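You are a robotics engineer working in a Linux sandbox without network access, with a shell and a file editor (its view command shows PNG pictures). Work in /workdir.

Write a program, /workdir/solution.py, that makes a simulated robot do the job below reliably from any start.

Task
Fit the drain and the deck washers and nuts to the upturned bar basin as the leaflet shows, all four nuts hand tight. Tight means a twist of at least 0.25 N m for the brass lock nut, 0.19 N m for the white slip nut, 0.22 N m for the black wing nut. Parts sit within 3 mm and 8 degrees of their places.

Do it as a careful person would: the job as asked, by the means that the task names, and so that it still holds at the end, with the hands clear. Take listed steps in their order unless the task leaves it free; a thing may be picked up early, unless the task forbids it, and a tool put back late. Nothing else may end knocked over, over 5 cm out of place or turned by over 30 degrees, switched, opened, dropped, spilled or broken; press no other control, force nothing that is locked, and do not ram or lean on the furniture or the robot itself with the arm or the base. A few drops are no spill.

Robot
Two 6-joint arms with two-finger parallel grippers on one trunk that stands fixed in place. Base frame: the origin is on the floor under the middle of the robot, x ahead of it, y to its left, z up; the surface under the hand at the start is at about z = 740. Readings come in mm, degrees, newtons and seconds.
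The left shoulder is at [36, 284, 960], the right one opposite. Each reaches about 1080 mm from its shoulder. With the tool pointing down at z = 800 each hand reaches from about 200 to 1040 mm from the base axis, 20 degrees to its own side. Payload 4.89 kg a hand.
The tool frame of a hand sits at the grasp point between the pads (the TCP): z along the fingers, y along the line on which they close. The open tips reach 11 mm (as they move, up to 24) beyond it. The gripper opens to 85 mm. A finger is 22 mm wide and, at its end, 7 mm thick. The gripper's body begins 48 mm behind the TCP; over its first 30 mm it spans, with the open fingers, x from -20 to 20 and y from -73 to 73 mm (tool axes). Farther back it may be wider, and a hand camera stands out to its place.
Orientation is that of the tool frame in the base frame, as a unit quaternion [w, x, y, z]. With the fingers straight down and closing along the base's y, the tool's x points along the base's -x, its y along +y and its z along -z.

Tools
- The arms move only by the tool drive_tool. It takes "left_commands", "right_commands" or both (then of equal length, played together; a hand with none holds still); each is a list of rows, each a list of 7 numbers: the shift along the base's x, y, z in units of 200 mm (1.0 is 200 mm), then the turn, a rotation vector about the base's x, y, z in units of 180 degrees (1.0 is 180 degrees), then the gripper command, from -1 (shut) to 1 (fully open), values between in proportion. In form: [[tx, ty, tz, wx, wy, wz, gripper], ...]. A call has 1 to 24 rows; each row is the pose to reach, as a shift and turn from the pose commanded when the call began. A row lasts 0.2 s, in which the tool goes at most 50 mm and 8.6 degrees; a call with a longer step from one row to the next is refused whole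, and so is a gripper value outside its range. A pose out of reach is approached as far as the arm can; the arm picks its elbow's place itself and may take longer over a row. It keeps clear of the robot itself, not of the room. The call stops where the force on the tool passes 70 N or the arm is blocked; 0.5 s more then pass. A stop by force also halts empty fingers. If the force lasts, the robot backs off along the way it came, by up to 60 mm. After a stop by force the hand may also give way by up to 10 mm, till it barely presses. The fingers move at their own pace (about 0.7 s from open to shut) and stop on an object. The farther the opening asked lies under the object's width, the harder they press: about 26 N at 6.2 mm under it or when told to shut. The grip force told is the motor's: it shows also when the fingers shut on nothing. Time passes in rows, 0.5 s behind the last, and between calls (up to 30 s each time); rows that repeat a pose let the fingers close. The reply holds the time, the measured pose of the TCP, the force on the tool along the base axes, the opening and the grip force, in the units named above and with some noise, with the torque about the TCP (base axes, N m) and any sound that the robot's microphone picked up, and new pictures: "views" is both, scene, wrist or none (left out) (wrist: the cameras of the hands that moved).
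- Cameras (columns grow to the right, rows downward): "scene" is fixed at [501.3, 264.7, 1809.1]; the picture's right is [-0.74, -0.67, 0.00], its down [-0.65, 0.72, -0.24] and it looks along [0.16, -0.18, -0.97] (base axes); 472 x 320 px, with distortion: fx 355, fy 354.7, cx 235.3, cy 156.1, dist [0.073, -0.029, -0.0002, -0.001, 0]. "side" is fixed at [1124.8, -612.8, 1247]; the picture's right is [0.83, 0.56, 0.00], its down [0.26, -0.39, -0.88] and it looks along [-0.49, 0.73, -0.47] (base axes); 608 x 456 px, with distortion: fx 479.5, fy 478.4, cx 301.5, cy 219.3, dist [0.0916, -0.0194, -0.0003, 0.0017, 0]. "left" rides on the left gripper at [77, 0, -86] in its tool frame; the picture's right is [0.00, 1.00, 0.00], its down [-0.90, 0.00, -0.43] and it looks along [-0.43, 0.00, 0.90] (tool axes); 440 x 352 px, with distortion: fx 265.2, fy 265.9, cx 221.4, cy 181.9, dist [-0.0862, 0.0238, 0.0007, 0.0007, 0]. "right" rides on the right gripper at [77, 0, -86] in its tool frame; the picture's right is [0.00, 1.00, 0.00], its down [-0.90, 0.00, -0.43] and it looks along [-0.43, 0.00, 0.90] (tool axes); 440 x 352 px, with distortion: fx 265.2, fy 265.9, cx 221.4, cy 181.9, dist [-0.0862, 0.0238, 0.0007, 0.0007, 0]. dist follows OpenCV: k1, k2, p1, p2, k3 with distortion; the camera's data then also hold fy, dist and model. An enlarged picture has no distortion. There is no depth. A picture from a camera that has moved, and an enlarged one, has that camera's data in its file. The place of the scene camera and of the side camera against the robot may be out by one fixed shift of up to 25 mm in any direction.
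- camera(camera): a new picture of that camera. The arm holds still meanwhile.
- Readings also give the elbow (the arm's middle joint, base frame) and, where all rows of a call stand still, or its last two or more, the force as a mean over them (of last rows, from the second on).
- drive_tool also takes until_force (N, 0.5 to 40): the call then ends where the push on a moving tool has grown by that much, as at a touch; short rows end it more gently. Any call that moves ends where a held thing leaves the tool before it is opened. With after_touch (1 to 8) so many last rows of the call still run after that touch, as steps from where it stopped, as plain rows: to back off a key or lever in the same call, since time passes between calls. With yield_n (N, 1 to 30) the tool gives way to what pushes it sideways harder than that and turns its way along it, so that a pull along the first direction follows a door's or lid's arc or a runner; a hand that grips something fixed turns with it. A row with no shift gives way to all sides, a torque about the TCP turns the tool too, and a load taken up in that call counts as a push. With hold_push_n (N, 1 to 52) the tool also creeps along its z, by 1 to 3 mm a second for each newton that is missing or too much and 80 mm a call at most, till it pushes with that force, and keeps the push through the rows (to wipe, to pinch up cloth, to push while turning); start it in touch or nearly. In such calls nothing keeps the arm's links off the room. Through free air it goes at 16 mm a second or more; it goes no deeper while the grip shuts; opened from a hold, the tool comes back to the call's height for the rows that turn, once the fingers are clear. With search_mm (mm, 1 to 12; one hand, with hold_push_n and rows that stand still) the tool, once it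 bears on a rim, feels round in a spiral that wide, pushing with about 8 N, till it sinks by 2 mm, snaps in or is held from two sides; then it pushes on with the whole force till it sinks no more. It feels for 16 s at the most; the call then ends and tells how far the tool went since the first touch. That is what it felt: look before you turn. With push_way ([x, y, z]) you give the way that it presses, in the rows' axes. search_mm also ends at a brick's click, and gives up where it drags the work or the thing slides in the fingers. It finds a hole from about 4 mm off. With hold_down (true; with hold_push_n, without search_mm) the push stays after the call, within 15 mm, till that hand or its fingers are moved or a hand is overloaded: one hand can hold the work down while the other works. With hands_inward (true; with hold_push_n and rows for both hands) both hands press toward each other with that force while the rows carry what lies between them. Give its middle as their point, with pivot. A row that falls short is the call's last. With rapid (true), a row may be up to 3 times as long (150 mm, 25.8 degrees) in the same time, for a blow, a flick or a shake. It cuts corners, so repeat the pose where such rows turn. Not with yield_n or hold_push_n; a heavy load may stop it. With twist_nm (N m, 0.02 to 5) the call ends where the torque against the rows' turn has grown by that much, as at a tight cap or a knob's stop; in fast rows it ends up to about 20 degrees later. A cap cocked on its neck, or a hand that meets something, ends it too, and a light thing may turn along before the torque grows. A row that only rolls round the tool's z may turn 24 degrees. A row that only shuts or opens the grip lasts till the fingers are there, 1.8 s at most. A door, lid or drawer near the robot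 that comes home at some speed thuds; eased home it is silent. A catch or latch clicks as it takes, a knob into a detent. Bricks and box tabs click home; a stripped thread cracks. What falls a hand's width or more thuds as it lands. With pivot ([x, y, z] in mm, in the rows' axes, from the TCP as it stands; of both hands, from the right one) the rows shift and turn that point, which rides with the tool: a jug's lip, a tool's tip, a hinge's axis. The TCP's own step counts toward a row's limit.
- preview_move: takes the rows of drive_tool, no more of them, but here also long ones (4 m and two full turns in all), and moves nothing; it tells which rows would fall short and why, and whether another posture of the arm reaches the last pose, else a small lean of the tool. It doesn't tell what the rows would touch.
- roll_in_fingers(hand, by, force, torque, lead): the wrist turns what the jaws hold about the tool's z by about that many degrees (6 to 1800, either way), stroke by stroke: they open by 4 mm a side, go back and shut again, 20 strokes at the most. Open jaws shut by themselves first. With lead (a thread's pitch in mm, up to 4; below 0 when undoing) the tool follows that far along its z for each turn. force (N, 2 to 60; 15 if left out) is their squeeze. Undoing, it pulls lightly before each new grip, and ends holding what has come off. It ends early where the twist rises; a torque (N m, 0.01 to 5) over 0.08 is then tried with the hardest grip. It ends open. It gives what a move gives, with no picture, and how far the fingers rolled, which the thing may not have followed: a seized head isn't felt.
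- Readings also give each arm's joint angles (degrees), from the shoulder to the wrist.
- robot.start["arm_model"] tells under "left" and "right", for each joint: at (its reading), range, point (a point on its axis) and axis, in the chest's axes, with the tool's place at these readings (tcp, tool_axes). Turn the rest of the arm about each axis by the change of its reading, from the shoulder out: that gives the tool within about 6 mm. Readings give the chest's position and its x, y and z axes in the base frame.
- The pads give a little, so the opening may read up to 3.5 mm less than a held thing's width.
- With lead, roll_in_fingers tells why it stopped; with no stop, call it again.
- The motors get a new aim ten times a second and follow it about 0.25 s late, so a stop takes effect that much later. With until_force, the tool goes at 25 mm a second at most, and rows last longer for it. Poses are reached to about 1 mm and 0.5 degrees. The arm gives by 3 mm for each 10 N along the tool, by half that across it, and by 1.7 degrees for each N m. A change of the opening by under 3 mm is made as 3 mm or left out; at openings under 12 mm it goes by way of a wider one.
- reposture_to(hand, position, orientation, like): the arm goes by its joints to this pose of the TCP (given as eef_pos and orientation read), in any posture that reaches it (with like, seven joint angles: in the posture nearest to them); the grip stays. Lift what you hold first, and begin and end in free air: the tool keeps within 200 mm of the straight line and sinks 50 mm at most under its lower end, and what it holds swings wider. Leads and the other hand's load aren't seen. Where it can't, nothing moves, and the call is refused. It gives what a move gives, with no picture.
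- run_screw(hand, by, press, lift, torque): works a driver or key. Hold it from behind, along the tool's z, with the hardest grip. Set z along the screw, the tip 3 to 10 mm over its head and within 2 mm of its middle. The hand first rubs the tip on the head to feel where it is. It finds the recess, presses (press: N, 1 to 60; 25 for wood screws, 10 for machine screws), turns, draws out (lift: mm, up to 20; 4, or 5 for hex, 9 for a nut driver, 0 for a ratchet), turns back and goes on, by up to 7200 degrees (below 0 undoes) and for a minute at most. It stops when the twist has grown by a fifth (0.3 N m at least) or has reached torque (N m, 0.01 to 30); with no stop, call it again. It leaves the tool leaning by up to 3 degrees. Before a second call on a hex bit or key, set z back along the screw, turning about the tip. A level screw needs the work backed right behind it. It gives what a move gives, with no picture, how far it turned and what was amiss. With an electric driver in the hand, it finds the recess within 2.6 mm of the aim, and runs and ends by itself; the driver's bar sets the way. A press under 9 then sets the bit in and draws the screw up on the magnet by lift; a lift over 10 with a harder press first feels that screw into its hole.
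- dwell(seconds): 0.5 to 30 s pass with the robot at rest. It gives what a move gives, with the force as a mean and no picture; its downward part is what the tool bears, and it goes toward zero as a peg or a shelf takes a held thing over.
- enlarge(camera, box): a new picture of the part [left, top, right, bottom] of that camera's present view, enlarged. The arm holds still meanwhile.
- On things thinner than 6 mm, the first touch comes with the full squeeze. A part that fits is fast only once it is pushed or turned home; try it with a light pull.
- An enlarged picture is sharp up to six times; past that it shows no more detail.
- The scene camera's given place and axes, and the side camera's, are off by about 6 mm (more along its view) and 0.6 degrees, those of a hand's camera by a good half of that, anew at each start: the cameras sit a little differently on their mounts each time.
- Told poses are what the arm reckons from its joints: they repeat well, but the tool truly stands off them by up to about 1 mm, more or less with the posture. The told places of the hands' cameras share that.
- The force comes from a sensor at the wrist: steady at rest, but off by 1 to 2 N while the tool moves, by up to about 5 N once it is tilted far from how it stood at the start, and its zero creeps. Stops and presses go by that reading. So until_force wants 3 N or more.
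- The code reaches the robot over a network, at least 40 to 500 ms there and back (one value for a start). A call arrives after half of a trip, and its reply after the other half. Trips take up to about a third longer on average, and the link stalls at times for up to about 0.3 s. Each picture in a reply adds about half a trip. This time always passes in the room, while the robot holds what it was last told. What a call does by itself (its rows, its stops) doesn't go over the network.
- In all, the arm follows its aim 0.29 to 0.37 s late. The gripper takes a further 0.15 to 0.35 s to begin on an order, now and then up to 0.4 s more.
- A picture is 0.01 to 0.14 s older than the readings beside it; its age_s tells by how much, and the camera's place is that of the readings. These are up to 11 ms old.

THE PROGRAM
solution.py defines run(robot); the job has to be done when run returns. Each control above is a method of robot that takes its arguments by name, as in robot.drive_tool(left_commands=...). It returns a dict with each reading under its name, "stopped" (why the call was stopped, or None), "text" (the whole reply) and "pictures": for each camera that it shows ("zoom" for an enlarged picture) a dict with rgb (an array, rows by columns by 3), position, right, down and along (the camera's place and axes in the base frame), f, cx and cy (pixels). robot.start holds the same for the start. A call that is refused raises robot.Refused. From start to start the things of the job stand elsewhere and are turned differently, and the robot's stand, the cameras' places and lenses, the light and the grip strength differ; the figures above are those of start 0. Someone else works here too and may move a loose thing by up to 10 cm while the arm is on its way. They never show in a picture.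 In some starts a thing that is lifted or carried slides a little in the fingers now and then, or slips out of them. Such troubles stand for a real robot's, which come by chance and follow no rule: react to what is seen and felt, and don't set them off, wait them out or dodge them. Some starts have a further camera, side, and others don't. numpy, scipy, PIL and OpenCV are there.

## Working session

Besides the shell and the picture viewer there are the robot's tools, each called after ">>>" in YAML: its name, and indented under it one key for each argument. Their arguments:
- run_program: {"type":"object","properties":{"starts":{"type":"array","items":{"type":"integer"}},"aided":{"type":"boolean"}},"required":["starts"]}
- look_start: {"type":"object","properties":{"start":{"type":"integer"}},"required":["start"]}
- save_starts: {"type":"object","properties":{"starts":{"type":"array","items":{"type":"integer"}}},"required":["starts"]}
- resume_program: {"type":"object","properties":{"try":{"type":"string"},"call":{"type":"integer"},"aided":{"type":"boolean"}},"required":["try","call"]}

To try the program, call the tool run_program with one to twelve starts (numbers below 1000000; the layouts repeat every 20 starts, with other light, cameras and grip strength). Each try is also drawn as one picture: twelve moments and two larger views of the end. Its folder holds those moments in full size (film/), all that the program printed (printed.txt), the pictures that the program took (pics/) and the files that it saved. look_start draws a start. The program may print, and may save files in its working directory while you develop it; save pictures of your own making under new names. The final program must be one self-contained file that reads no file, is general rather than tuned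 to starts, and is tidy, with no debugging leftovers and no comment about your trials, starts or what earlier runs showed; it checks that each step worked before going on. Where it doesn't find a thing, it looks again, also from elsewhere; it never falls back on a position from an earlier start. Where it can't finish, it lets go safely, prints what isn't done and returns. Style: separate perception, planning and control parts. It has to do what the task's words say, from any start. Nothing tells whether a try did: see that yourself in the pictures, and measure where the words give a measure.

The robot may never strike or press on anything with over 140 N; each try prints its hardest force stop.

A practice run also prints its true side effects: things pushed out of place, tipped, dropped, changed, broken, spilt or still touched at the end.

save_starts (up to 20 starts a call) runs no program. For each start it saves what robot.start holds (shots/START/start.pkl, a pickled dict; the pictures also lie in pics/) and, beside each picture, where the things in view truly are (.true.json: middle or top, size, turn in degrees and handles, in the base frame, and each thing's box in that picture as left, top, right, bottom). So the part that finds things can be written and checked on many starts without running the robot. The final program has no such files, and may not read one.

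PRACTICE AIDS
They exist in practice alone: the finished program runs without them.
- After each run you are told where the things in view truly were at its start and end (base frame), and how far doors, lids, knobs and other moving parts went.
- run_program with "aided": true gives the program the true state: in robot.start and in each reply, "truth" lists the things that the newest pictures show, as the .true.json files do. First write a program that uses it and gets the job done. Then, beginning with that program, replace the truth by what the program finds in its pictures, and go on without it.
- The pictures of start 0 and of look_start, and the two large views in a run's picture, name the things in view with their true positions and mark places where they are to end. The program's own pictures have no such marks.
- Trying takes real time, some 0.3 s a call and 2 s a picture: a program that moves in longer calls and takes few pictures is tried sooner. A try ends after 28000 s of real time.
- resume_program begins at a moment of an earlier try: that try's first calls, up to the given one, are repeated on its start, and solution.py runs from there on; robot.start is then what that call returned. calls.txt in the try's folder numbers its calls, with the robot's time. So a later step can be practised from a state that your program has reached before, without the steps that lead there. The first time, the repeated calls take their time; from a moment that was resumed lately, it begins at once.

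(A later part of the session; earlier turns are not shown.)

```bash
cd /workdir; ls; ls dev; wc -l src/*; ls runs | tail -20
```

```text
__pycache__
dev
pics
runs
shots
solution.py
src
src_024
src_027
src_033
src_old
start0
tmp
base.py
basin.py
build.sh
dbg.py
drop.py
e1.py
e10.py
e2.py
e3.py
e4.py
e5.py
e6.py
e7.py
e8.py
e9.py
ed.py
final.py
fit0.py
fit1.py
fit2.py
full.py
kin0.py
last.sh
late.py
lib.py
list.py
look.py
m1.py
pics.py
runs
sheet.py
shots
summ.py
t.py
t1.py
t2.py
t3.py
t4.py
t5.py
t6.py
t7.py
t8.py
t9.py
t_kin.py
t_leaf.py
t_rows.py
t_survey.py
thin.py
tmp
tmp_run.py
   105 src/00_head.py
    86 src/10_geometry.py
   521 src/20_perception.py
   545 src/30_planning.py
   155 src/40_control.py
   298 src/50_job.py
   466 src/60_fitter.py
    15 src/90_run.py
  2191 total
032_start312
032_start314
032_start315
032_start317
033_start400
033_start401
033_start403
033_start405
033_start407
033_start409
033_start410
033_start412
033_start414
033_start415
033_start417
033_start419
034_start402
034_start408
035_start404
035_start406
```

```bash
cd /workdir; cat src/60_fitter.py
```

```text
class Handler(Workbench):
    """Takes parts up and puts them down."""

    def __init__(self, robot):
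        super().__init__(robot)
        self.failed_grasps = {kind: [] for kind in PART_COUNTS}

    def grasps(self, parts, pitches=PITCHES, cramped=False):
        """Ways to take one of these parts, by the order of the pitches: the part, the arm and the grasp."""
        for pitch, ring in product(pitches, parts):
            for arm in self.arms_by_nearness(ring.centre):
                grasp = plan_grasp(self.scene, arm.kinematics, ring, pitch, self.failed_grasps[ring.kind], cramped)
                if grasp:
                    yield ring, arm, grasp

    def take(self, ring, arm, grasp):
        """Look at a part from close by, grip it and lift it."""
        kind = ring.kind
        arm.set_gap(grasp.opening)
        self.travel(arm, grasp_pose(ring, grasp.yaw, grasp.pitch).shifted(HOVER * approach(ring)))
        self.failed_grasps[kind].append(grasp)
        self.scene.loose.remove(ring)
        arm.lost_at = ring.middle
        if ring.level:
            seen = measure_ring(arm.look_at(ring.centre, kind.radius + 16.0), ring, 12.0, 2.0, 10.0)
            debug("hover", kind.name, arm.side, grasp.yaw, grasp.pitch, grasp.shallow, ring.centre, seen and (seen.centre, seen.tilt, seen.support))
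            if seen is None:
                raise Trouble(f"the {kind.name} is not where it was")
            ring = Ring(kind, seen.centre, seen.axis if seen.tilt > 4.0 else UP)
        pose = grasp_pose(ring, grasp.yaw, grasp.pitch)
        try:
            self.close_on(arm, ring, pose, grasp)
        finally:
            if arm.held is None:
                arm.set_gap(grasp.opening)
                arm.move(pose.shifted(HOVER * approach(ring)), 15.0)
        arm.lost_at = None
        self.failed_grasps[kind].clear()

    def close_on(self, arm, ring, pose, grasp):
        """Lower the open fingers round a part by feel, grip it, and see that it comes up with them."""
        kind, way = ring.kind, approach(ring)
        arm.move(pose.shifted((HOVER if ring.toppled else 32.0) * way))
        bottom = pose.shifted((-2.5 if goes_to_ground(kind, grasp.pitch) else 0.0) * way)
        met = arm.feel(pose.shifted((5.0 + grasp.shallow) * way), 5.0, 4.0) or arm.feel(bottom, 3.0, 1.0)
        show(arm, f"down {met} {(arm.pose.p - pose.p) @ way:.1f}")
        if met and (arm.pose.p - pose.p) @ way > (11.5 if ring.toppled else max(2.0, grasp.shallow + 0.5)):
            raise Trouble(f"the fingers met something on their way to the {kind.name}")
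        arm.set_gap(kind.width - 8.0)
        if not arm.grips(kind):
            raise Trouble(f"the fingers missed the {kind.name}")
        arm.held = Ring(kind, arm.pose.to_local(ring.centre), ring.axis @ arm.pose.R)
        arm.move(pose.shifted(35.0 * UP), 20.0)
        if not ring.toppled:
            self.check_hold(arm)

    def check_hold(self, arm):
        """Measure how the part sits in the fingers.  Gives whether it showed there."""
        kind = arm.held.kind
        view = arm.look_at(arm.holding().centre, kind.radius + 12.0)
        seen = measure_ring(view, arm.holding(), 8.0, 2.0, 8.0, any_tint=True)
        debug("held", seen and (arm.pose.to_local(seen.centre) - arm.held.centre, angle_between(seen.axis, arm.holding().axis), seen.support), "gap", arm.gap)
        if seen is not None:
            arm.held = Ring(kind, arm.pose.to_local(seen.centre), seen.axis @ arm.pose.R)
        return seen is not None

    def let_go(self, arm):
        ring, arm.held = arm.held, None
        arm.set_gap(max(arm.gap, ring.kind.width) + 9.0)

    def suitable(self, ring, suits):
        """Whether a part may be left so: a toppled one must be free to be tipped up."""
        if ring.toppled:
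            return any(rights(ring, grasp.yaw, grasp.pitch) for _, _, grasp in self.grasps([ring], TIPPING_PITCHES))
        return suits(ring)

    def put_down(self, arm, suits=lambda ring: True):
        """Put the held part on a free place that suits."""
        kind = arm.held.kind
        ways = (way for place in free_places(self.scene, self.table, kind, arm.pose.p)
                for way in set_down_poses(self.scene, arm.kinematics, arm.held, arm.points(), place))
        ring, pose = next((way for way in islice(ways, 200) if self.suitable(way[0], suits)), (None, None))
        if ring is None:
            raise Trouble(f"there is no room to put the {kind.name} down")
        self.travel(arm, pose.shifted(40.0 * UP))
        arm.feel(pose.shifted(12.0 * UP), 4.0, 4.0) or arm.feel(pose.shifted(-8.0 * UP), 3.5, 1.25)
        show(arm, f"put {ring.middle} {ring.tilt:.0f} {arm.pose.p[2] - pose.p[2]:.1f}")
        self.let_go(arm)
        self.scene.loose.append(ring)
        arm.move(arm.aim.shifted((25.0 + max(kind.radius, kind.height / 2)) * UP), 20.0)

    def any_grasp(self, ring, cramped=False):
        """The part, an arm and a grasp that will do to move the part; or None."""
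        if ring.toppled:
            choices = self.grasps([ring], TIPPING_PITCHES + PITCHES, cramped)
            return min(choices, key=lambda choice: choice[2].cost, default=None)
        return next(self.grasps([ring], PITCHES + (CORNER_PITCHES if ring.kind.thin else ()), cramped), None)

    def look_again(self, ring):
        """A part as it shows from straight above; or None.  One that was just
        laid on its side points the way that it was laid."""
        self.scene.loose.remove(ring)
        across = [wrap(heading(ring.axis) + turn) for turn in (90.0, -90.0, 0.0, 180.0)]
        seen = self.inspect(self.scene.ground(ring.middle), [ring.kind], across)
        if seen and seen.lying and ring.lying and not ring.support and seen.axis @ ring.axis < 0.0:
            seen.centre, seen.axis = seen.foot, -seen.axis
        return seen

    def move_aside(self, ring, suits=lambda ring: True):
        """Take a part to a free place, unless a new look shows that it suits where it is.  A toppled
        one is tipped by a quarter turn on the way, if there is room for that."""
        if not ring.level or not self.any_grasp(ring):
            ring = self.look_again(ring)
            if ring is None or ring.level and suits(ring):
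                return
        choice = self.any_grasp(ring) or self.any_grasp(ring, cramped=True)
        if choice is None:
            raise Trouble(f"no way was found to take the {ring.kind.name}")
        debug("aside", ring.kind.name, ring.middle, ring.tilt, heading(ring.axis), choice[1].side, choice[2])
        self.take(*choice)
        self.put_down(choice[1], suits)


class Fitter(Handler):
    """Does the steps of the leaflet."""
    ATTEMPTS = 10

    def __init__(self, robot):
        super().__init__(robot)
        self.placed = {}        # for each step, the part that has been put on
        self.done = []

    def post_of(self, step):
        """What the part is lowered on to."""
        if step.post is SHANK:
            return self.scene.shanks[step.shank]
        return next(ring for ring in [self.scene.drain] + self.scene.fitted if ring.kind is step.post)

    def choose(self, step, parts):
        """One of these parts, the arm that can take it to its place, and the grasp; or None."""
        post = self.post_of(step)
        parts = sorted((ring for ring in parts if ring.level and not self.scene.burden_on(ring)),
                       key=lambda ring: flat_distance(ring.centre, post.centre))
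        for ring, arm, grasp in self.grasps(parts):
            if plan_seat(self.scene, arm.kinematics, as_gripped(ring.kind, grasp.pitch), post, step):
                return ring, arm, grasp
        return None

    def make_way(self, step, parts):
        """Move what hinders the taking of these parts, or else one of them to where it can be taken."""
        def hinders(other, ring, way):
            self.scene.loose.remove(other)
            helps = way(ring)
            self.scene.loose.append(other)
            return helps and not way(ring) and self.any_grasp(other)

        def clear_of(ring):
            return lambda moved: flat_distance(moved.middle, ring.middle) > 110.0

        for way in (lambda ring: self.choose(step, [ring]), self.any_grasp):
            for ring, other in product(parts, list(self.scene.loose)):
                if other is not ring and flat_distance(ring.middle, other.middle) < 130.0 and hinders(other, ring, way):
                    return self.move_aside(other, clear_of(ring))
        ring = next(filter(self.any_grasp, parts), parts[0])
        burden = self.scene.burden_on(ring) if ring.level else None
        if burden:
            return self.move_aside(burden, clear_of(ring))
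        return self.move_aside(ring, lambda moved: self.choose(step, [moved]))

    def fetch(self, step):
        """Find a part for this step and take it.  Gives the arm that holds it."""
        def parts():
            return [ring for ring in self.scene.loose if ring.kind is step.kind]

        near = self.post_of(step).centre
        for _ in range(self.ATTEMPTS):
            for _ in range(2):
                if not parts():
                    self.search(near)
            if not parts():
                raise Missing(f"the {step.kind.name} was not found")
            near, before = (self.choose(step, parts()) or parts())[0].middle, list(self.scene.loose)
            self.scan(near)
            if not unchanged(before, self.scene.loose):
                self.search(near)
            elif choice := self.choose(step, parts()):
                self.take(*choice)
                return choice[1]
            else:
                self.make_way(step, parts())
        raise Trouble(f"the {step.kind.name} could not be taken")

    def line_up(self, arm, step, post):
        """Bring the held part over its post.  Gives the yaw and the lowest height for its foot."""
        plan = plan_seat(self.scene, arm.kinematics, arm.held, post, step)
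        if plan is None:
            self.put_down(arm)
            raise Trouble(f"the {step.kind.name} can't be put on as it was held")
        yaw, low = plan
        self.travel(arm, sighting_pose(self.scene, arm.kinematics, arm.held, post, step, yaw))
        seen = measure_ring(arm.look_at(post.centre, post.kind.edges[0] + 14.0), post, 12.0, 0.3)
        debug("post", yaw, low, post.centre, seen and (seen.centre - post.centre, seen.support))
        if seen is None:
            self.refind_basin()
            raise Trouble(f"the {post.kind.name} was not where it had been")
        post.centre = np.r_[seen.centre[:2], post.centre[2]]
        if not self.check_hold(arm):
            self.put_down(arm)
            raise Trouble(f"the {step.kind.name} has shifted in the fingers")
        arm.move(over_post(self.scene, arm.held, post, step.entry + 18.0, yaw))
        arm.move(over_post(self.scene, arm.held, post, step.entry + 5.0, yaw))
        return yaw, low

    def lower(self, arm, step, post, yaw, low):
        """Take the held part down its post by feel, rubbing it over what it catches on.
        Gives whether it went far enough."""
        past = 4.0 if step.kind.offset or low < step.seat + 1.0 else 0.0
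        goal = over_post(self.scene, arm.held, post, low - past, yaw)
        for _ in range(4):
            touched = arm.feel(goal, 3.5, 1.25)
            debug("lowered", arm.holding().foot[2] - self.scene.floor, touched, arm.force)
            if not touched or arm.holding().foot[2] - self.scene.floor <= step.carry:
                return True
            arm.push_down(5.0, 2, search_mm=2.5)
            debug("searched", arm.holding().foot - post.centre * [1, 1, 0] - self.scene.floor * UP, arm.reply["stopped"])
            if arm.aim.p[2] < goal.p[2] + 1.0:
                return True
            goal = arm.aim.shifted((goal.p[2] - arm.aim.p[2]) * UP)
        return False

    def as_put_on(self, step):
        """The part as it rests on its post: on its seat or, if it is a nut, on the start of the thread."""
        height = step.seat + step.kind.height + (THREAD_LENGTH if step.twist else 0.0)
        return Ring(step.kind, np.r_[self.post_of(step).centre[:2], self.scene.floor + height])

    def note_put_on(self, step):
        self.placed[step] = self.as_put_on(step)
        self.scene.fitted.append(self.placed[step])

    def put_on(self, arm, step):
        post = self.post_of(step)
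        yaw, low = self.line_up(arm, step, post)
        top = over_post(self.scene, arm.held, post, step.entry + 18.0, yaw).p[2]
        went_on = self.lower(arm, step, post, yaw, low)
        if went_on:
            self.let_go(arm)
            self.note_put_on(step)
        arm.move(arm.aim.shifted((top - arm.aim.p[2]) * UP), 20.0)
        if not went_on:
            raise Trouble(f"the {step.kind.name} did not go on")

    def seen_on_post(self, step):
        """The step's part, if a close look shows it on its post; else None."""
        guess = self.as_put_on(step)
        seen = self.close_look(guess, self.last_used_first(), 6.0, 10.0)
        debug("on post", seen and (seen.centre - guess.centre, seen.tilt, seen.support))
        return seen if seen and flat_distance(seen.centre, guess.centre) < 8.0 else None

    def take_off(self, step):
        """Start over with a part that does not sit right: lift it off its post, or count it as lost."""
        seen = self.seen_on_post(step)
        self.scene.fitted.remove(self.placed.pop(step))
        if seen and (choice := self.any_grasp(seen)):
            self.scene.loose.append(seen)
            self.take(*choice)
        elif seen:
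            self.note_put_on(step)

    def sight(self, step, arms):
        """Look at the top of what stands on the step's post.  Gives that ring as it is seen."""
        cap = self.scene.cap_of(self.post_of(step))
        seen = self.close_look(cap, arms, 3.0, 5.0 if len(cap.kind.edges) > 1 else 0.01, any_tint=True)
        debug("sight", cap.kind.name, seen and (seen.centre - cap.centre, seen.tilt, seen.support))
        if seen is None:
            self.refind_basin()
            raise Trouble(f"the {cap.kind.name} is not to be seen in its place")
        return seen

    def last_used_first(self):
        return sorted(self.arms, key=lambda arm: -arm.aim.p[0])

    def press_home(self, step):
        """Press on the part with the finger tips, harder while it stands too high, unless it is a
        nut.  Gives how far over its seat it then stands."""
        ring = self.placed[step]
        seat = self.scene.floor + step.seat + ring.kind.height
        for pitch, arm in product(TURNING_PITCHES, self.last_used_first()):
            yaw = plan_touch(self.scene, arm.kinematics, ring, pitch, arm.aim.yaw)
            if yaw is not None:
                break
        else:
            raise Trouble(f"no hand can touch the {ring.kind.name}")
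        ring.centre = np.r_[self.sight(step, [arm]).centre[:2], seat]
        pose = touch_pose(ring, yaw, pitch)
        above = pose.shifted(12.0 * UP)
        standoff = above.shifted(-45.0 * pose.R[:, 2])
        arm.set_gap(ring.kind.touch)
        self.travel(arm, standoff)
        arm.feel(above, 4.0, 3.0) or arm.feel(pose.shifted(-3.5 * UP), 4.0, 1.25)
        debug("touch", arm.side, pitch, yaw, arm.pose.p[2] - pose.p[2], arm.force)
        for force in () if step.twist else (10.0, 20.0, 30.0, 42.0):
            if arm.pose.p[2] - pose.p[2] > 0.8:
                arm.push_down(force)
                debug("pushed", force, arm.pose.p - pose.p)
        error = arm.pose.p[2] - pose.p[2]
        ring.centre = ring.centre + max(0.0, error) * UP
        arm.ease_off(20.0)
        arm.move(standoff, 20.0)
        return error

    def turn(self, arm, strokes, nut, step, start, by, rate, **options):
        """Turn the gripped nut by this angle, following its thread.  Gives the yaw reached and
        whether something ended the turn."""
        def top_after(angle):
            sunk = angle * THREAD_PITCH / 360.0
            return np.r_[nut.centre[:2], max(nut.centre[2] + sunk, self.scene.floor + step.seat + nut.kind.height)]

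        count = int(np.ceil(abs(by) / rate))
        stopped = arm.follow([strokes.pose(top_after(angle), start + angle)
                              for angle in by * np.arange(1, count + 1) / count], **options)
        done = by / 2 + wrap(arm.aim.yaw - start - by / 2)
        nut.centre = top_after(done)
        return start + done, stopped is not None

    def free_twists(self, arm, strokes, nut, yaw):
        """What the wrist reads along a stroke with the fingers open: the yaws, and a twist for each."""
        yaws = np.linspace(strokes.last, strokes.first, 7 if strokes.pitch else 3)
        twists = []
        for goal in yaws:
            yaw = self.swing(arm, strokes, nut, yaw, goal)
            twists.append(arm.twist_about(nut.centre))
        debug("free", list(twists))
        return yaws, np.array(twists)

    def swing(self, arm, strokes, nut, start, end):
        """Take the open hand round the nut to another yaw."""
        count = int(np.ceil(abs(end - start) / strokes.rate))
        if abs(end - start) > 1.0:
            arm.move_through([strokes.pose(nut.centre, yaw) for yaw in np.linspace(start, end, count + 1)[1:]])
        return end

    def stroke(self, arm, strokes, nut, step, yaw, free, twists, careful):
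        """One forward stroke with the nut gripped: fast while it turns freely, and by small steps
        once it resists.  The twists that it bears are added to the list.  Gives the yaw reached."""
        creep = arm.twist_about(nut.centre) - np.interp(yaw, *free)
        arm.set_gap(nut.kind.width - 8.0)
        gripped, stiff = arm.grips(nut.kind), careful
        while gripped and yaw > strokes.last + 2.0 and not tight(twists, step):
            if stiff:
                yaw = self.turn(arm, strokes, nut, step, yaw, -3.5, 3.5)[0]
                twists.append(arm.twist_about(nut.centre) - np.interp(yaw, *free) - creep)
                debug("   twist", yaw, twists[-1], arm.gap)
            else:
                drift = free[1][free[0] < yaw].max() - np.interp(yaw, *free)
                yaw, stiff = self.turn(arm, strokes, nut, step, yaw, strokes.last - yaw, min(strokes.rate, 12.0),
                                       twist_nm=0.18 + max(0.0, drift))
        arm.set_gap(strokes.opening)
        if not gripped:
            raise Trouble(f"the fingers missed the {nut.kind.name}")
        return yaw

    def screw_down(self, step):
        """Turn the nut, stroke by stroke, until it bears well over the twist at which it is tight."""
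        nut = self.placed[step]
        for pitch, arm in product(TURNING_PITCHES, self.last_used_first()):
            strokes = plan_strokes(self.scene, arm.kinematics, nut, step, pitch)
            if strokes:
                break
        else:
            raise Trouble(f"no hand can turn the {nut.kind.name}")
        seen = self.sight(step, [arm])
        nut.centre = np.r_[seen.centre[:2], seen.centre[2] if seen.kind is nut.kind else nut.centre[2]]
        start = strokes.first - ((strokes.first - seen.wings) % 180.0 if nut.kind is WING_NUT else 0.0)
        debug("screw", arm.side, strokes.pitch, strokes.first, strokes.last, start, nut.centre)
        yaw = (strokes.first + strokes.last) / 2
        pose = strokes.pose(nut.centre, yaw)
        arm.set_gap(strokes.opening)
        self.travel(arm, pose.shifted(-45.0 * pose.R[:, 2]))
        arm.creep(pose)
        twists, turns = [0.0], 0.0
        try:
            free = self.free_twists(arm, strokes, nut, yaw)
            yaw = strokes.first
            while turns < 9.0 and not tight(twists, step):
                self.swing(arm, strokes, nut, yaw, start)
                yaw = self.stroke(arm, strokes, nut, step, start, free, twists, turns > 6.0)
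                turns += (start - yaw) / 360.0
                start = strokes.first
        finally:
            arm.move(arm.aim.shifted(-45.0 * arm.aim.R[:, 2]), 15.0)
        debug("twists", turns, (0.0, max(twists)), nut.centre[2] - self.scene.floor - step.seat - nut.kind.height)
        if not tight(twists, step):
            raise Trouble(f"the {nut.kind.name} did not get tight")

    def secure(self, step):
        """Screw or press the part home, and check that it sits where it belongs."""
        ring = self.placed[step]
        if step.twist:
            self.screw_down(step)
        if ring.kind.touch:
            error = self.press_home(step)
        else:
            seen = self.sight(step, self.last_used_first())
            error = max(abs(seen.centre[2] - ring.centre[2]) - 1.0, seen.tilt / 3.0)
        debug("SECURED", ring.kind.name, error)
        if abs(error) > SEAT_TOLERANCE:
            raise Trouble(f"the {ring.kind.name} is {abs(error):.1f} mm off its seat")

    def recover(self, step):
        """Bring what is known up to date after a trouble.  A part that was lost over its post may
        have gone on to it."""
        for arm in self.arms:
            if arm.bumped_at is not None:
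                near, arm.bumped_at = arm.bumped_at, None
                self.refind_basin()
                self.scan(near)
            if arm.lost_at is not None:
                near, arm.lost_at = arm.lost_at, None
                if flat_distance(near, self.post_of(step).centre) < 30.0 and self.seen_on_post(step):
                    self.note_put_on(step)
                else:
                    self.search(near)

    def fit(self, step):
        """Do one step of the leaflet, over again where it fails."""
        checks = 0
        for _ in range(self.ATTEMPTS):
            try:
                self.recover(step)
                if checks >= 2 and not step.twist:
                    checks = 0
                    self.take_off(step)
                if step not in self.placed:
                    holder = next((arm for arm in self.arms if arm.held is not None), None)
                    if holder is not None and holder.held.kind is not step.kind:
                        self.put_down(holder)
                        holder = None
                    self.put_on(holder or self.fetch(step), step)
                checks += 1
                self.secure(step)
            except Missing:
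                raise
            except Trouble as trouble:
                print(f"Trying again: {trouble}.")
                troubled(self)
            else:
                self.done.append(step)
                return
        raise Trouble(f"the {step.kind.name} could not be fitted")

    def withdraw(self):
        """Put down whatever is held and take the hands clear."""
        for arm in self.arms:
            with suppress(Trouble):
                if arm.held is not None:
                    self.put_down(arm)
            with suppress(Trouble):
                self.park(arm)


def tight(twists, step):
    """Whether the twists that a nut has borne make it tight.  Where the fingers slip round it
    before the twist aimed at, a smaller margin that was read many times has to do."""
    return max(twists) >= TWIST_AIM * step.twist or sum(twist > TWIST_LEAST * step.twist for twist in twists) >= 6
```

```bash
cd /workdir; cat src/50_job.py; cat src/00_head.py src/90_run.py
```

```text
# ======================================================================================
# The job
# ======================================================================================

PART_COUNTS = Counter(step.kind for step in LEAFLET)
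WIDE_BOX = (96, 30, 346, 230)                   # the part of a hand's picture that its fingers leave free
WIDE_AIM = np.array([-26.0, 0.0, 311.0])        # where the middle of that part looks, in the tool frame
PATCHES = [(x, y) for y, xs in ((170, (590, 860)), (470, (860, 590)), (-470, (590, 860)), (-170, (860, 590)))
           for x in xs]
MORE_PATCHES = [(x, y) for y, xs in ((0, (720, 520, 930)), (320, (930, 720, 520)), (600, (560, 780)),
                                     (-320, (520, 720, 930)), (-600, (780, 560))) for x in xs]


class Workbench:
    """The two arms and what they know of the table: moving about and looking."""

    def __init__(self, robot):
        self.arms = [Arm(robot, side) for side in ("left", "right")]
        self.scene = Scene()
        self.table = TableMap(self.scene.floor)
        self.posts = []         # sightings of the drain and the shanks, until the basin is known
        self.glances = {}       # the first wide picture of each point that was scanned
        self.uncorrected = []   # an arm, a view and a ring each, seen before that arm was calibrated

    def travel(self, arm, goal):
        """Take an arm to goal, round whatever stands in the way.  The other arm makes room first."""
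        for other in self.arms:
            if other is not arm:
                self.park(other)
        self._route(arm, goal)

    def _route(self, arm, goal):
        try:
            self._follow_route(arm, goal)
        except Shortfall:
            self._follow_route(arm, goal)

    def _follow_route(self, arm, goal):
        route = plan_route(self.scene, arm.kinematics, arm.aim, goal, arm.points())
        if route is None:
            raise Trouble(f"the {arm.side} arm has no free way")
        poses, last = [], arm.aim
        for corner, laps in route[:2]:
            if laps or not last.near(corner):
                poses += line(last, corner, laps=laps) + [corner]
            last = corner
        if poses:
            arm.move_through(poses[:-1])
        if not last.near(goal):
            arm.creep(goal)

    def park(self, arm):
        place = np.array([430.0, np.copysign(430.0, arm.kinematics.base[1]), self.scene.floor + 350.0])
        if np.linalg.norm(arm.aim.p - place) > 10.0:
            self._route(arm, Pose(place, tool_axes(0.0)))

    def arms_by_nearness(self, point):
        return sorted(self.arms, key=lambda arm: flat_distance(arm.kinematics.base, point))

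    def wide_look(self, point, height=10.0):
        """A wide picture of the table round a point, and the arm that took it; or None."""
        target = np.r_[point[:2], self.scene.floor + height]
        arms = sorted(self.arms_by_nearness(target), key=lambda arm: arm.held is not None)
        for arm, pitch, yaw in product(arms, (0.0, 8.0, 16.0, 24.0, 32.0), (0.0, 25.0, -25.0)):
            pose = hand_at(target, tool_axes(yaw, pitch), WIDE_AIM)
            if arm.kinematics.reaches([pose]) and self.scene.clearance([pose], arm.points()) > 22.0:
                self.travel(arm, pose)
                if arm.held is None and arm.asked_gap < FULL_GAP:
                    arm.set_gap(FULL_GAP)
                return arm, arm.snap(WIDE_BOX)
        return None

    def scan(self, point, height=10.0):
        """Look over the table round a point, and bring the scene up to date with what is there."""
        look = self.wide_look(point, height)
        if look is None:
            return
        arm, view = look
        scene = self.scene
        self.table.enter(view)
        kinds = [kind for kind in PART_COUNTS if self.unfitted(kind)] + ([] if scene.drain else [DRAIN, SHANK])
        spots = [spot for spot in find_parts(view, scene.floor, kinds)
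                 if all(ring_distance(other, spot[0].centre[None])[0] > 8.0 for other in scene.fitted)]
        for known in scene.loose + self.posts:
            again = [spot for spot in spots for ring in spot
                     if ring.kind is known.kind and flat_distance(ring.centre, known.centre) < 9.0]
            if again and known.level and known.support > 0.6:
                spots.remove(again[0])
            elif known in scene.loose and not known.toppled and view.shows(view.outline(known)[0], 6.0).all() \
                    and sees(scene, arm.pose, known):
                scene.loose.remove(known)
                spots += [] if again else [[known]]
        for spot in spots:
            self.confirm(arm, spot)
        earlier = self.glances.setdefault(tuple(point[:2]), view)
        if earlier is not view and np.linalg.norm(earlier.told.p - view.told.p) < 15.0:
            earlier.correct(arm.correction)
            self.inspect_changes(earlier, view)

    def confirm(self, arm, guesses):
        """Tell from a closer picture which of these rings is at a spot, and enter it in the scene.
        Where it does not plainly lie level, its whole outline decides."""
        view = arm.look_at(guesses[0].centre, guesses[0].kind.radius + 24.0)
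        rings = [measure_ring(view, guess, 10.0, 4.0, 15.0 if len(guess.kind.edges) > 1 else 0.01) for guess in guesses]
        rings = [ring for ring in filter(None, rings) if ring.support > (0.7 if ring.kind is TAILPIECE else 0.55)]
        if not any(ring.support > 0.8 and self.scene.usual_level(ring) for ring in rings):
            place = self.scene.ground(guesses[0].middle) + 4.0 * UP
            whole = [find_resting(view, guess.kind, place, 18.0) for guess in guesses if guess.kind in PART_COUNTS]
            whole = [ring for ring in filter(None, whole) if ring.support > 0.62]
            rings = whole + [ring for ring in rings if not (ring.kind.flange and ring.kind in [w.kind for w in whole])]
        debug("confirm", [(guess.kind.name, guess.support) for guess in guesses], [(ring.kind.name, ring.centre, ring.tilt, ring.support) for ring in rings])
        self.enter(arm, view, rings)

    def enter(self, arm, view, rings):
        """Enter in the scene the clearest of the rings that a thing in this view may be.  Gives it, or None."""
        rings = [ring for ring in rings if ring.kind not in PART_COUNTS or self.scene.may_hold(ring)]
        if not rings:
            return None
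        ring = max(rings, key=lambda r: r.support)
        things = self.scene.loose if ring.kind in PART_COUNTS else self.posts
        things[:] = [other for other in things
                     if other.kind is not ring.kind or flat_distance(other.middle, ring.middle) > 25.0] + [ring]
        if ring.kind.wings and not ring.toppled:
            ring.wings = wing_heading(view, ring)[0]
        if arm.correction.any():
            self.settle(view, ring)
        else:
            self.uncorrected.append((arm, view, ring))
            if ring.kind.rail and all(flat_distance(other.centre, ring.centre) > 20.0 for other, _ in self.scene.rails):
                self.scene.rails.append((ring, rail_heading(view, ring)))
        return ring

    def settle(self, view, ring):
        """Lay a ring flat at its usual level, along its line of sight, if it was seen near that."""
        level = self.scene.usual_level(ring)
        if level is not None:
            ring.centre, ring.axis = view.on_level([view.project(ring.centre)], level)[0], UP

    def inspect_changes(self, before, after):
        """While a part is missing, look at what has newly turned up between two wide pictures."""
        known = [after.project(ring.middle) for ring in self.scene.loose + self.scene.fitted]
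        pixels = new_spots(before, after, self.scene.floor + 10.0) if self.missing() else []
        for pixel in [pixel for pixel in pixels if all(np.linalg.norm(pixel - other) > 18.0 for other in known)][:3]:
            if self.missing():
                self.inspect(self.scene.ground_seen(after, pixel), self.missing(), by_size(150.0, 50.0))

    def inspect(self, place, kinds, yaws):
        """Look straight down on a place, from two sides if need be, for a part of these kinds,
        however it may lie.  Gives it, or None."""
        mark = Ring(SHANK, place + 20.0 * UP)
        looks = ((arm, pose) for arm in self.arms_by_nearness(place) for pose in
                 looking_poses(self.scene, arm.kinematics, mark, arm.points(), yaws, [(55.0, 0.0, 150.0)]))
        for arm, pose in islice(looks, 2):
            self.travel(arm, pose)
            view = arm.look_at(mark.centre, 30.0 + max(max(kind.radius, kind.height / 2) for kind in kinds))
            debug("inspect", place, arm.side)
            rings = filter(None, [find_resting(view, kind, place + 2.0 * UP, 35.0) for kind in kinds])
            if ring := self.enter(arm, view, list(rings)):
                return ring
        return None

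    def unfitted(self, kind):
        return PART_COUNTS[kind] - sum(ring.kind is kind for ring in self.scene.fitted)

    def missing(self):
        known = self.scene.loose + [arm.held for arm in self.arms if arm.held is not None]
        return [kind for kind in PART_COUNTS if sum(ring.kind is kind for ring in known) < self.unfitted(kind)]

    def search(self, near):
        """Look for the parts that are missing, first round the given point and then everywhere."""
        def nearest(points):
            return sorted(points, key=lambda point: flat_distance(point, near))

        around = [near[:2] + 100.0 * direction(yaw)[:2] for yaw in (90.0, 0.0, -90.0, 180.0)]
        patches = nearest(PATCHES)
        for point in nearest(self.glances)[:3] + patches[:3] + around + patches[3:] + nearest(MORE_PATCHES):
            if not self.missing():
                return
            self.scan(point)

    def place_basin(self):
        """Take a drain and two shanks that stand as they do on the basin, if such were seen."""
        drains, shanks = ([ring for ring in self.posts if ring.kind is kind] for kind in (DRAIN, SHANK))
        for drain, pair in product(drains, combinations(shanks, 2)):
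            sides = [flat_distance(a.centre, b.centre) for a, b in combinations((drain, *pair), 2)]
            if np.allclose(sides, [np.hypot(SHANK_U, SHANK_V)] * 2 + [2 * SHANK_V], rtol=0.0, atol=15.0):
                self.scene.drain, self.scene.shanks, self.posts = drain, list(pair), []
                return

    def place_leaflet(self):
        """The leaflet is the broad thing that covers the table behind the basin."""
        cells = self.table.cells.reshape(-1, 3)
        ahead, aside = (cells - self.scene.drain.centre)[:, :2].T
        behind = (self.scene.distances(cells) > 20.0) & (ahead > 100.0) & (np.abs(aside) < 380.0)
        patch = self.table.covered_patch(behind.reshape(self.table.seen.shape))
        if patch is not None:
            front = patch[patch[:, 0] < patch[:, 0].min() + 90.0]
            self.scene.leaflet = (front[:, 0].min(), front[:, 1].min(), front[:, 1].max())

    def find_basin(self):
        """Look round each post that was seen for those that were not, and then everywhere."""
        def looks():
            for post in sorted(self.posts, key=lambda ring: -ring.support)[:3]:
                for kind, yaw in product((SHANK,) if post.kind is DRAIN else (DRAIN, SHANK), (90.0, 180.0, -90.0, 0.0)):
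                    yield post.centre + 130.0 * direction(yaw), kind.height

        for point, height in chain(looks(), product(MORE_PATCHES, [SHANK.height]), looks()):
            if self.scene.drain:
                return
            self.scan(point, height)
            self.place_basin()
        if not self.scene.drain:
            raise Trouble("the basin was not found")

    def survey(self):
        """Find the basin, the leaflet and all the parts."""
        for patch in PATCHES:
            self.scan(patch)
            self.place_basin()
        self.find_basin()
        self.place_leaflet()
        self.scene.loose = [ring for ring in self.scene.loose if self.scene.may_hold(ring)]
        for patch in MORE_PATCHES:
            if self.missing():
                self.scan(patch)

    def calibrate(self, arm):
        """Find how the hand's camera sits on its mount, from several views of one ring."""
        def merit(ring):
            return ring.support - abs(flat_distance(ring.centre, arm.kinematics.base) - 600.0) / 1000.0

        rings = [ring for ring in self.scene.loose if ring.kind in (DECK_WASHER, SLIP_NUT, RED_RING, GASKET, WING_NUT)
                 and ring.level] + [self.scene.drain]
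        for leeway, guess in product((0.0, 30.0, 90.0), sorted(rings, key=merit, reverse=True)):
            poses = calibration_poses(self.scene, arm.kinematics, guess, arm.points(), leeway)
            if poses is None:
                continue
            views, found = [], []
            for pose in poses:
                self.travel(arm, pose)
                view = arm.look_at(guess.centre, guess.kind.edges[0] + 14.0)
                ring = measure_ring(view, Ring(guess.kind, guess.centre), 16.0, 20.0)
                if ring is None:
                    break
                views.append(view)
                found.append(ring)
            else:
                correction, centre, miss = calibrate_camera(views, found, self.scene.floor + guess.kind.lying_height)
                debug("calibrated", arm.side, guess.kind.name, correction, centre, miss)
                if miss < 1.3:
                    self.apply_correction(arm, correction)
                    return
        raise Trouble(f"the {arm.side} camera could not be calibrated")

    def apply_correction(self, arm, correction):
        """Correct a camera, and with it the places of the things that it has seen so far."""
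        arm.correction = correction
        for _, view, ring in (entry for entry in self.uncorrected if entry[0] is arm):
            local = view.camera.to_local(ring.centre)
            view.correct(correction)
            ring.centre = view.camera.to_base(local)
            self.settle(view, ring)

    def close_look(self, ring, arms, level_doubt, tilt_doubt, any_tint=False):
        """The ring as one of these arms sees it from close by, or None; up to three views are tried."""
        tries = 0
        for arm in arms:
            yaws = [wrap(arm.aim.yaw + turn) for turn in by_size(150.0, 50.0)]
            for pose in looking_poses(self.scene, arm.kinematics, ring, arm.points(), yaws):
                self.travel(arm, pose)
                view = arm.look_at(ring.centre, ring.kind.edges[0] + 14.0)
                seen = measure_ring(view, ring, 12.0, level_doubt, tilt_doubt, any_tint)
                if seen is not None and seen.support > 0.5:
                    if ring.kind.wings:
                        seen.wings = wing_heading(view, seen)[0]
                    return seen
                tries += 1
                if tries == 3:
                    return None
        return None

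    def refind_basin(self):
        """Look where the basin stands now, and move there what is known of it."""
        scene = self.scene
        caps = [scene.cap_of(post) for post in [scene.drain] + scene.shanks]
        sightings = []
        for cap in caps:
            look = self.wide_look(cap.centre, min(150.0, cap.centre[2] - scene.floor))
            rings = find_rings(look[1], Ring(cap.kind, cap.centre), 130.0, 3, 2.0, 0.01) if look else []
            sightings.append([ring.centre for ring in rings])
        move = match_layout([cap.centre for cap in caps], sightings)
        debug("basin", move and (move.p, move.yaw), sightings)
        if move is None:
            raise Trouble("the basin was not found again")
        if any(flat_distance(move.to_base(cap.centre), cap.centre) > 4.0 for cap in caps):
            for ring in [scene.drain] + scene.shanks + scene.fitted:
                ring.centre = move.to_base(ring.centre)
"""Fit the deck washers, the wing nuts and the drain to an upturned bar basin, as its leaflet shows.

The file has five parts: the catalogue of things, geometry, perception, planning and control,
and at the end the job that ties them together.  Lengths are in mm and angles in degrees.
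"""
from collections import Counter
from contextlib import suppress
from dataclasses import dataclass, field
from functools import lru_cache
from itertools import chain, combinations, islice, product

import cv2
import numpy as np
from numpy.lib.stride_tricks import sliding_window_view
from scipy.optimize import least_squares
from scipy.spatial.transform import Rotation

# ======================================================================================
# Catalogue
# ======================================================================================

TABLE_Z = 740.0
RAIL_HEIGHT, RAIL_HALF_WIDTH = 12.0, 14.0

# The basin, about its drain: u runs toward the tap shanks, v across; heights are over the table.
DECK_U, DECK_V, DECK_HEIGHT = (-123.0, 207.0), 160.0, 8.0
BOWL_U, BOWL_V, BOWL_HEIGHT = 102.0, 143.0, 128.0
SHANK_U, SHANK_V = 166.8, 75.0
THREAD_PITCH, THREAD_LENGTH = 2.0, 8.5
DRAIN_RIM = 3.0         # the rim stands this far over the bore

SEAT_TOLERANCE = 2.5
TWIST_AIM, TWIST_LEAST = 2.0, 1.35      # multiples of the twist at which a nut is tight


@dataclass(frozen=True, eq=False)
class Kind:
    """A round thing.  Its place is the middle of its top face."""
    name: str
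    edges: tuple            # radii of the edges of the top face
    face: float             # a radius at which the face shows its colour
    tint: str
    height: float
    radius: float           # where it is widest
    width: float = 0.0      # where it is gripped
    depth: float = 0.0      # how far the finger tips go below the top face
    offset: float = 0.0     # how far from its middle it is gripped: a soft ring is taken by its wall
    touch: float = 0.0      # the opening at which both finger tips stand on its top face
    rail: float = 0.0       # how far the rail on which it is laid out runs to either side of it at least
    under: tuple = ()       # radii of the edges of its foot, if that differs from the top
    flange: float = 0.0     # the thickness of a flange round its foot
    wings: float = 0.0      # how far down from its top face its wings reach

    @property
    def topples(self):
        return self.height > self.radius

    @property
    def thin(self):
        """Flat finger tips ride over such a part where it lies on a bare surface."""
        return self.height < 3.0

    @property
    def lying_height(self):
        """How high over the table its top is before it is taken."""
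        return self.height + (RAIL_HEIGHT if self.rail else 0.0)


DECK_WASHER = Kind("steel deck washer", (21.0, 11.1), 16.0, "steel", 2.0, 21.0, 42.0, 6.0, touch=29.0, rail=45.0)
WING_NUT = Kind("black wing nut", (15.0, 10.9), 13.0, "black", 36.0, 22.0, 30.0, 16.0, touch=18.0,
                under=(18.0, 10.9), flange=4.0, wings=24.0)
GASKET = Kind("black drain gasket", (29.0, 23.45), 26.2, "black", 4.0, 29.0, 8.2, 4.0, 24.9, touch=49.5, rail=45.0)
RED_RING = Kind("red friction ring", (29.0, 23.5), 26.2, "red", 2.0, 29.0, 58.0, 6.0, touch=49.5, rail=80.0)
LOCK_NUT = Kind("brass lock nut", (28.5, 24.4), 26.4, "brass", 13.0, 29.5, 57.0, 9.5, touch=49.5)
TAIL_WASHER = Kind("white tailpiece washer", (15.0, 12.9), 14.0, "white", 12.0, 18.0, 30.0, 6.0,
                   under=(18.0, 12.9), flange=4.0)
TAILPIECE = Kind("chrome tailpiece", (18.4, 16.4), 17.4, "chrome", 100.0, 19.0, 37.0, 28.0,
                 under=(21.0, 16.4), flange=2.0)
SLIP_NUT = Kind("white slip nut", (27.0, 19.4), 23.2, "white", 17.0, 28.0, 54.0, 12.0, touch=45.0, under=(27.0, 21.5))
DRAIN = Kind("drain", (12.9,), 16.0, "steel bore", 161.0, 22.5)
SHANK = Kind("tap shank", (6.45,), 8.2, "brass bore", 36.0, 10.5)


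@dataclass(frozen=True, eq=False)
class Step:
    """One line of the leaflet.  Heights are those of the part's foot over the table."""
    kind: Kind
    post: Kind              # what the part goes on to
    entry: float            # where it meets that
    carry: float            # how far down the fingers have to take it at least
    seat: float             # where it ends
    twist: float = 0.0      # N m at which a nut is tight
    shank: int = 0          # on which of the two


LEAFLET = [Step(DECK_WASHER, SHANK, 36.0, 26.0, 8.0, shank=0),
           Step(DECK_WASHER, SHANK, 36.0, 26.0, 8.0, shank=1),
           Step(WING_NUT, SHANK, 36.0, 20.0, 10.0, 0.22, shank=0),
           Step(WING_NUT, SHANK, 36.0, 20.0, 10.0, 0.22, shank=1),
           Step(GASKET, DRAIN, 164.0, 172.0, 128.0),
           Step(RED_RING, DRAIN, 164.0, 142.0, 132.0),
           Step(LOCK_NUT, DRAIN, 164.0, 147.5, 134.0, 0.25),
           Step(TAIL_WASHER, DRAIN, 164.0, 163.0, 161.0),
           Step(TAILPIECE, TAIL_WASHER, 173.0, 167.0, 165.0),
           Step(SLIP_NUT, TAILPIECE, 265.0, 210.0, 154.5, 0.19)]


def run(robot):
    job = Fitter(robot)
    try:
        job.survey()
        for arm in job.arms:
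            job.calibrate(arm)
        for step in LEAFLET:
            job.fit(step)
    except Exception as trouble:
        print(f"Stopping: {trouble}.")
    job.withdraw()
    undone = [step.kind.name for step in LEAFLET if step not in job.done]
    print("Not done: " + ", ".join(undone) + "." if undone else "All parts are fitted and the four nuts are tight.")
```

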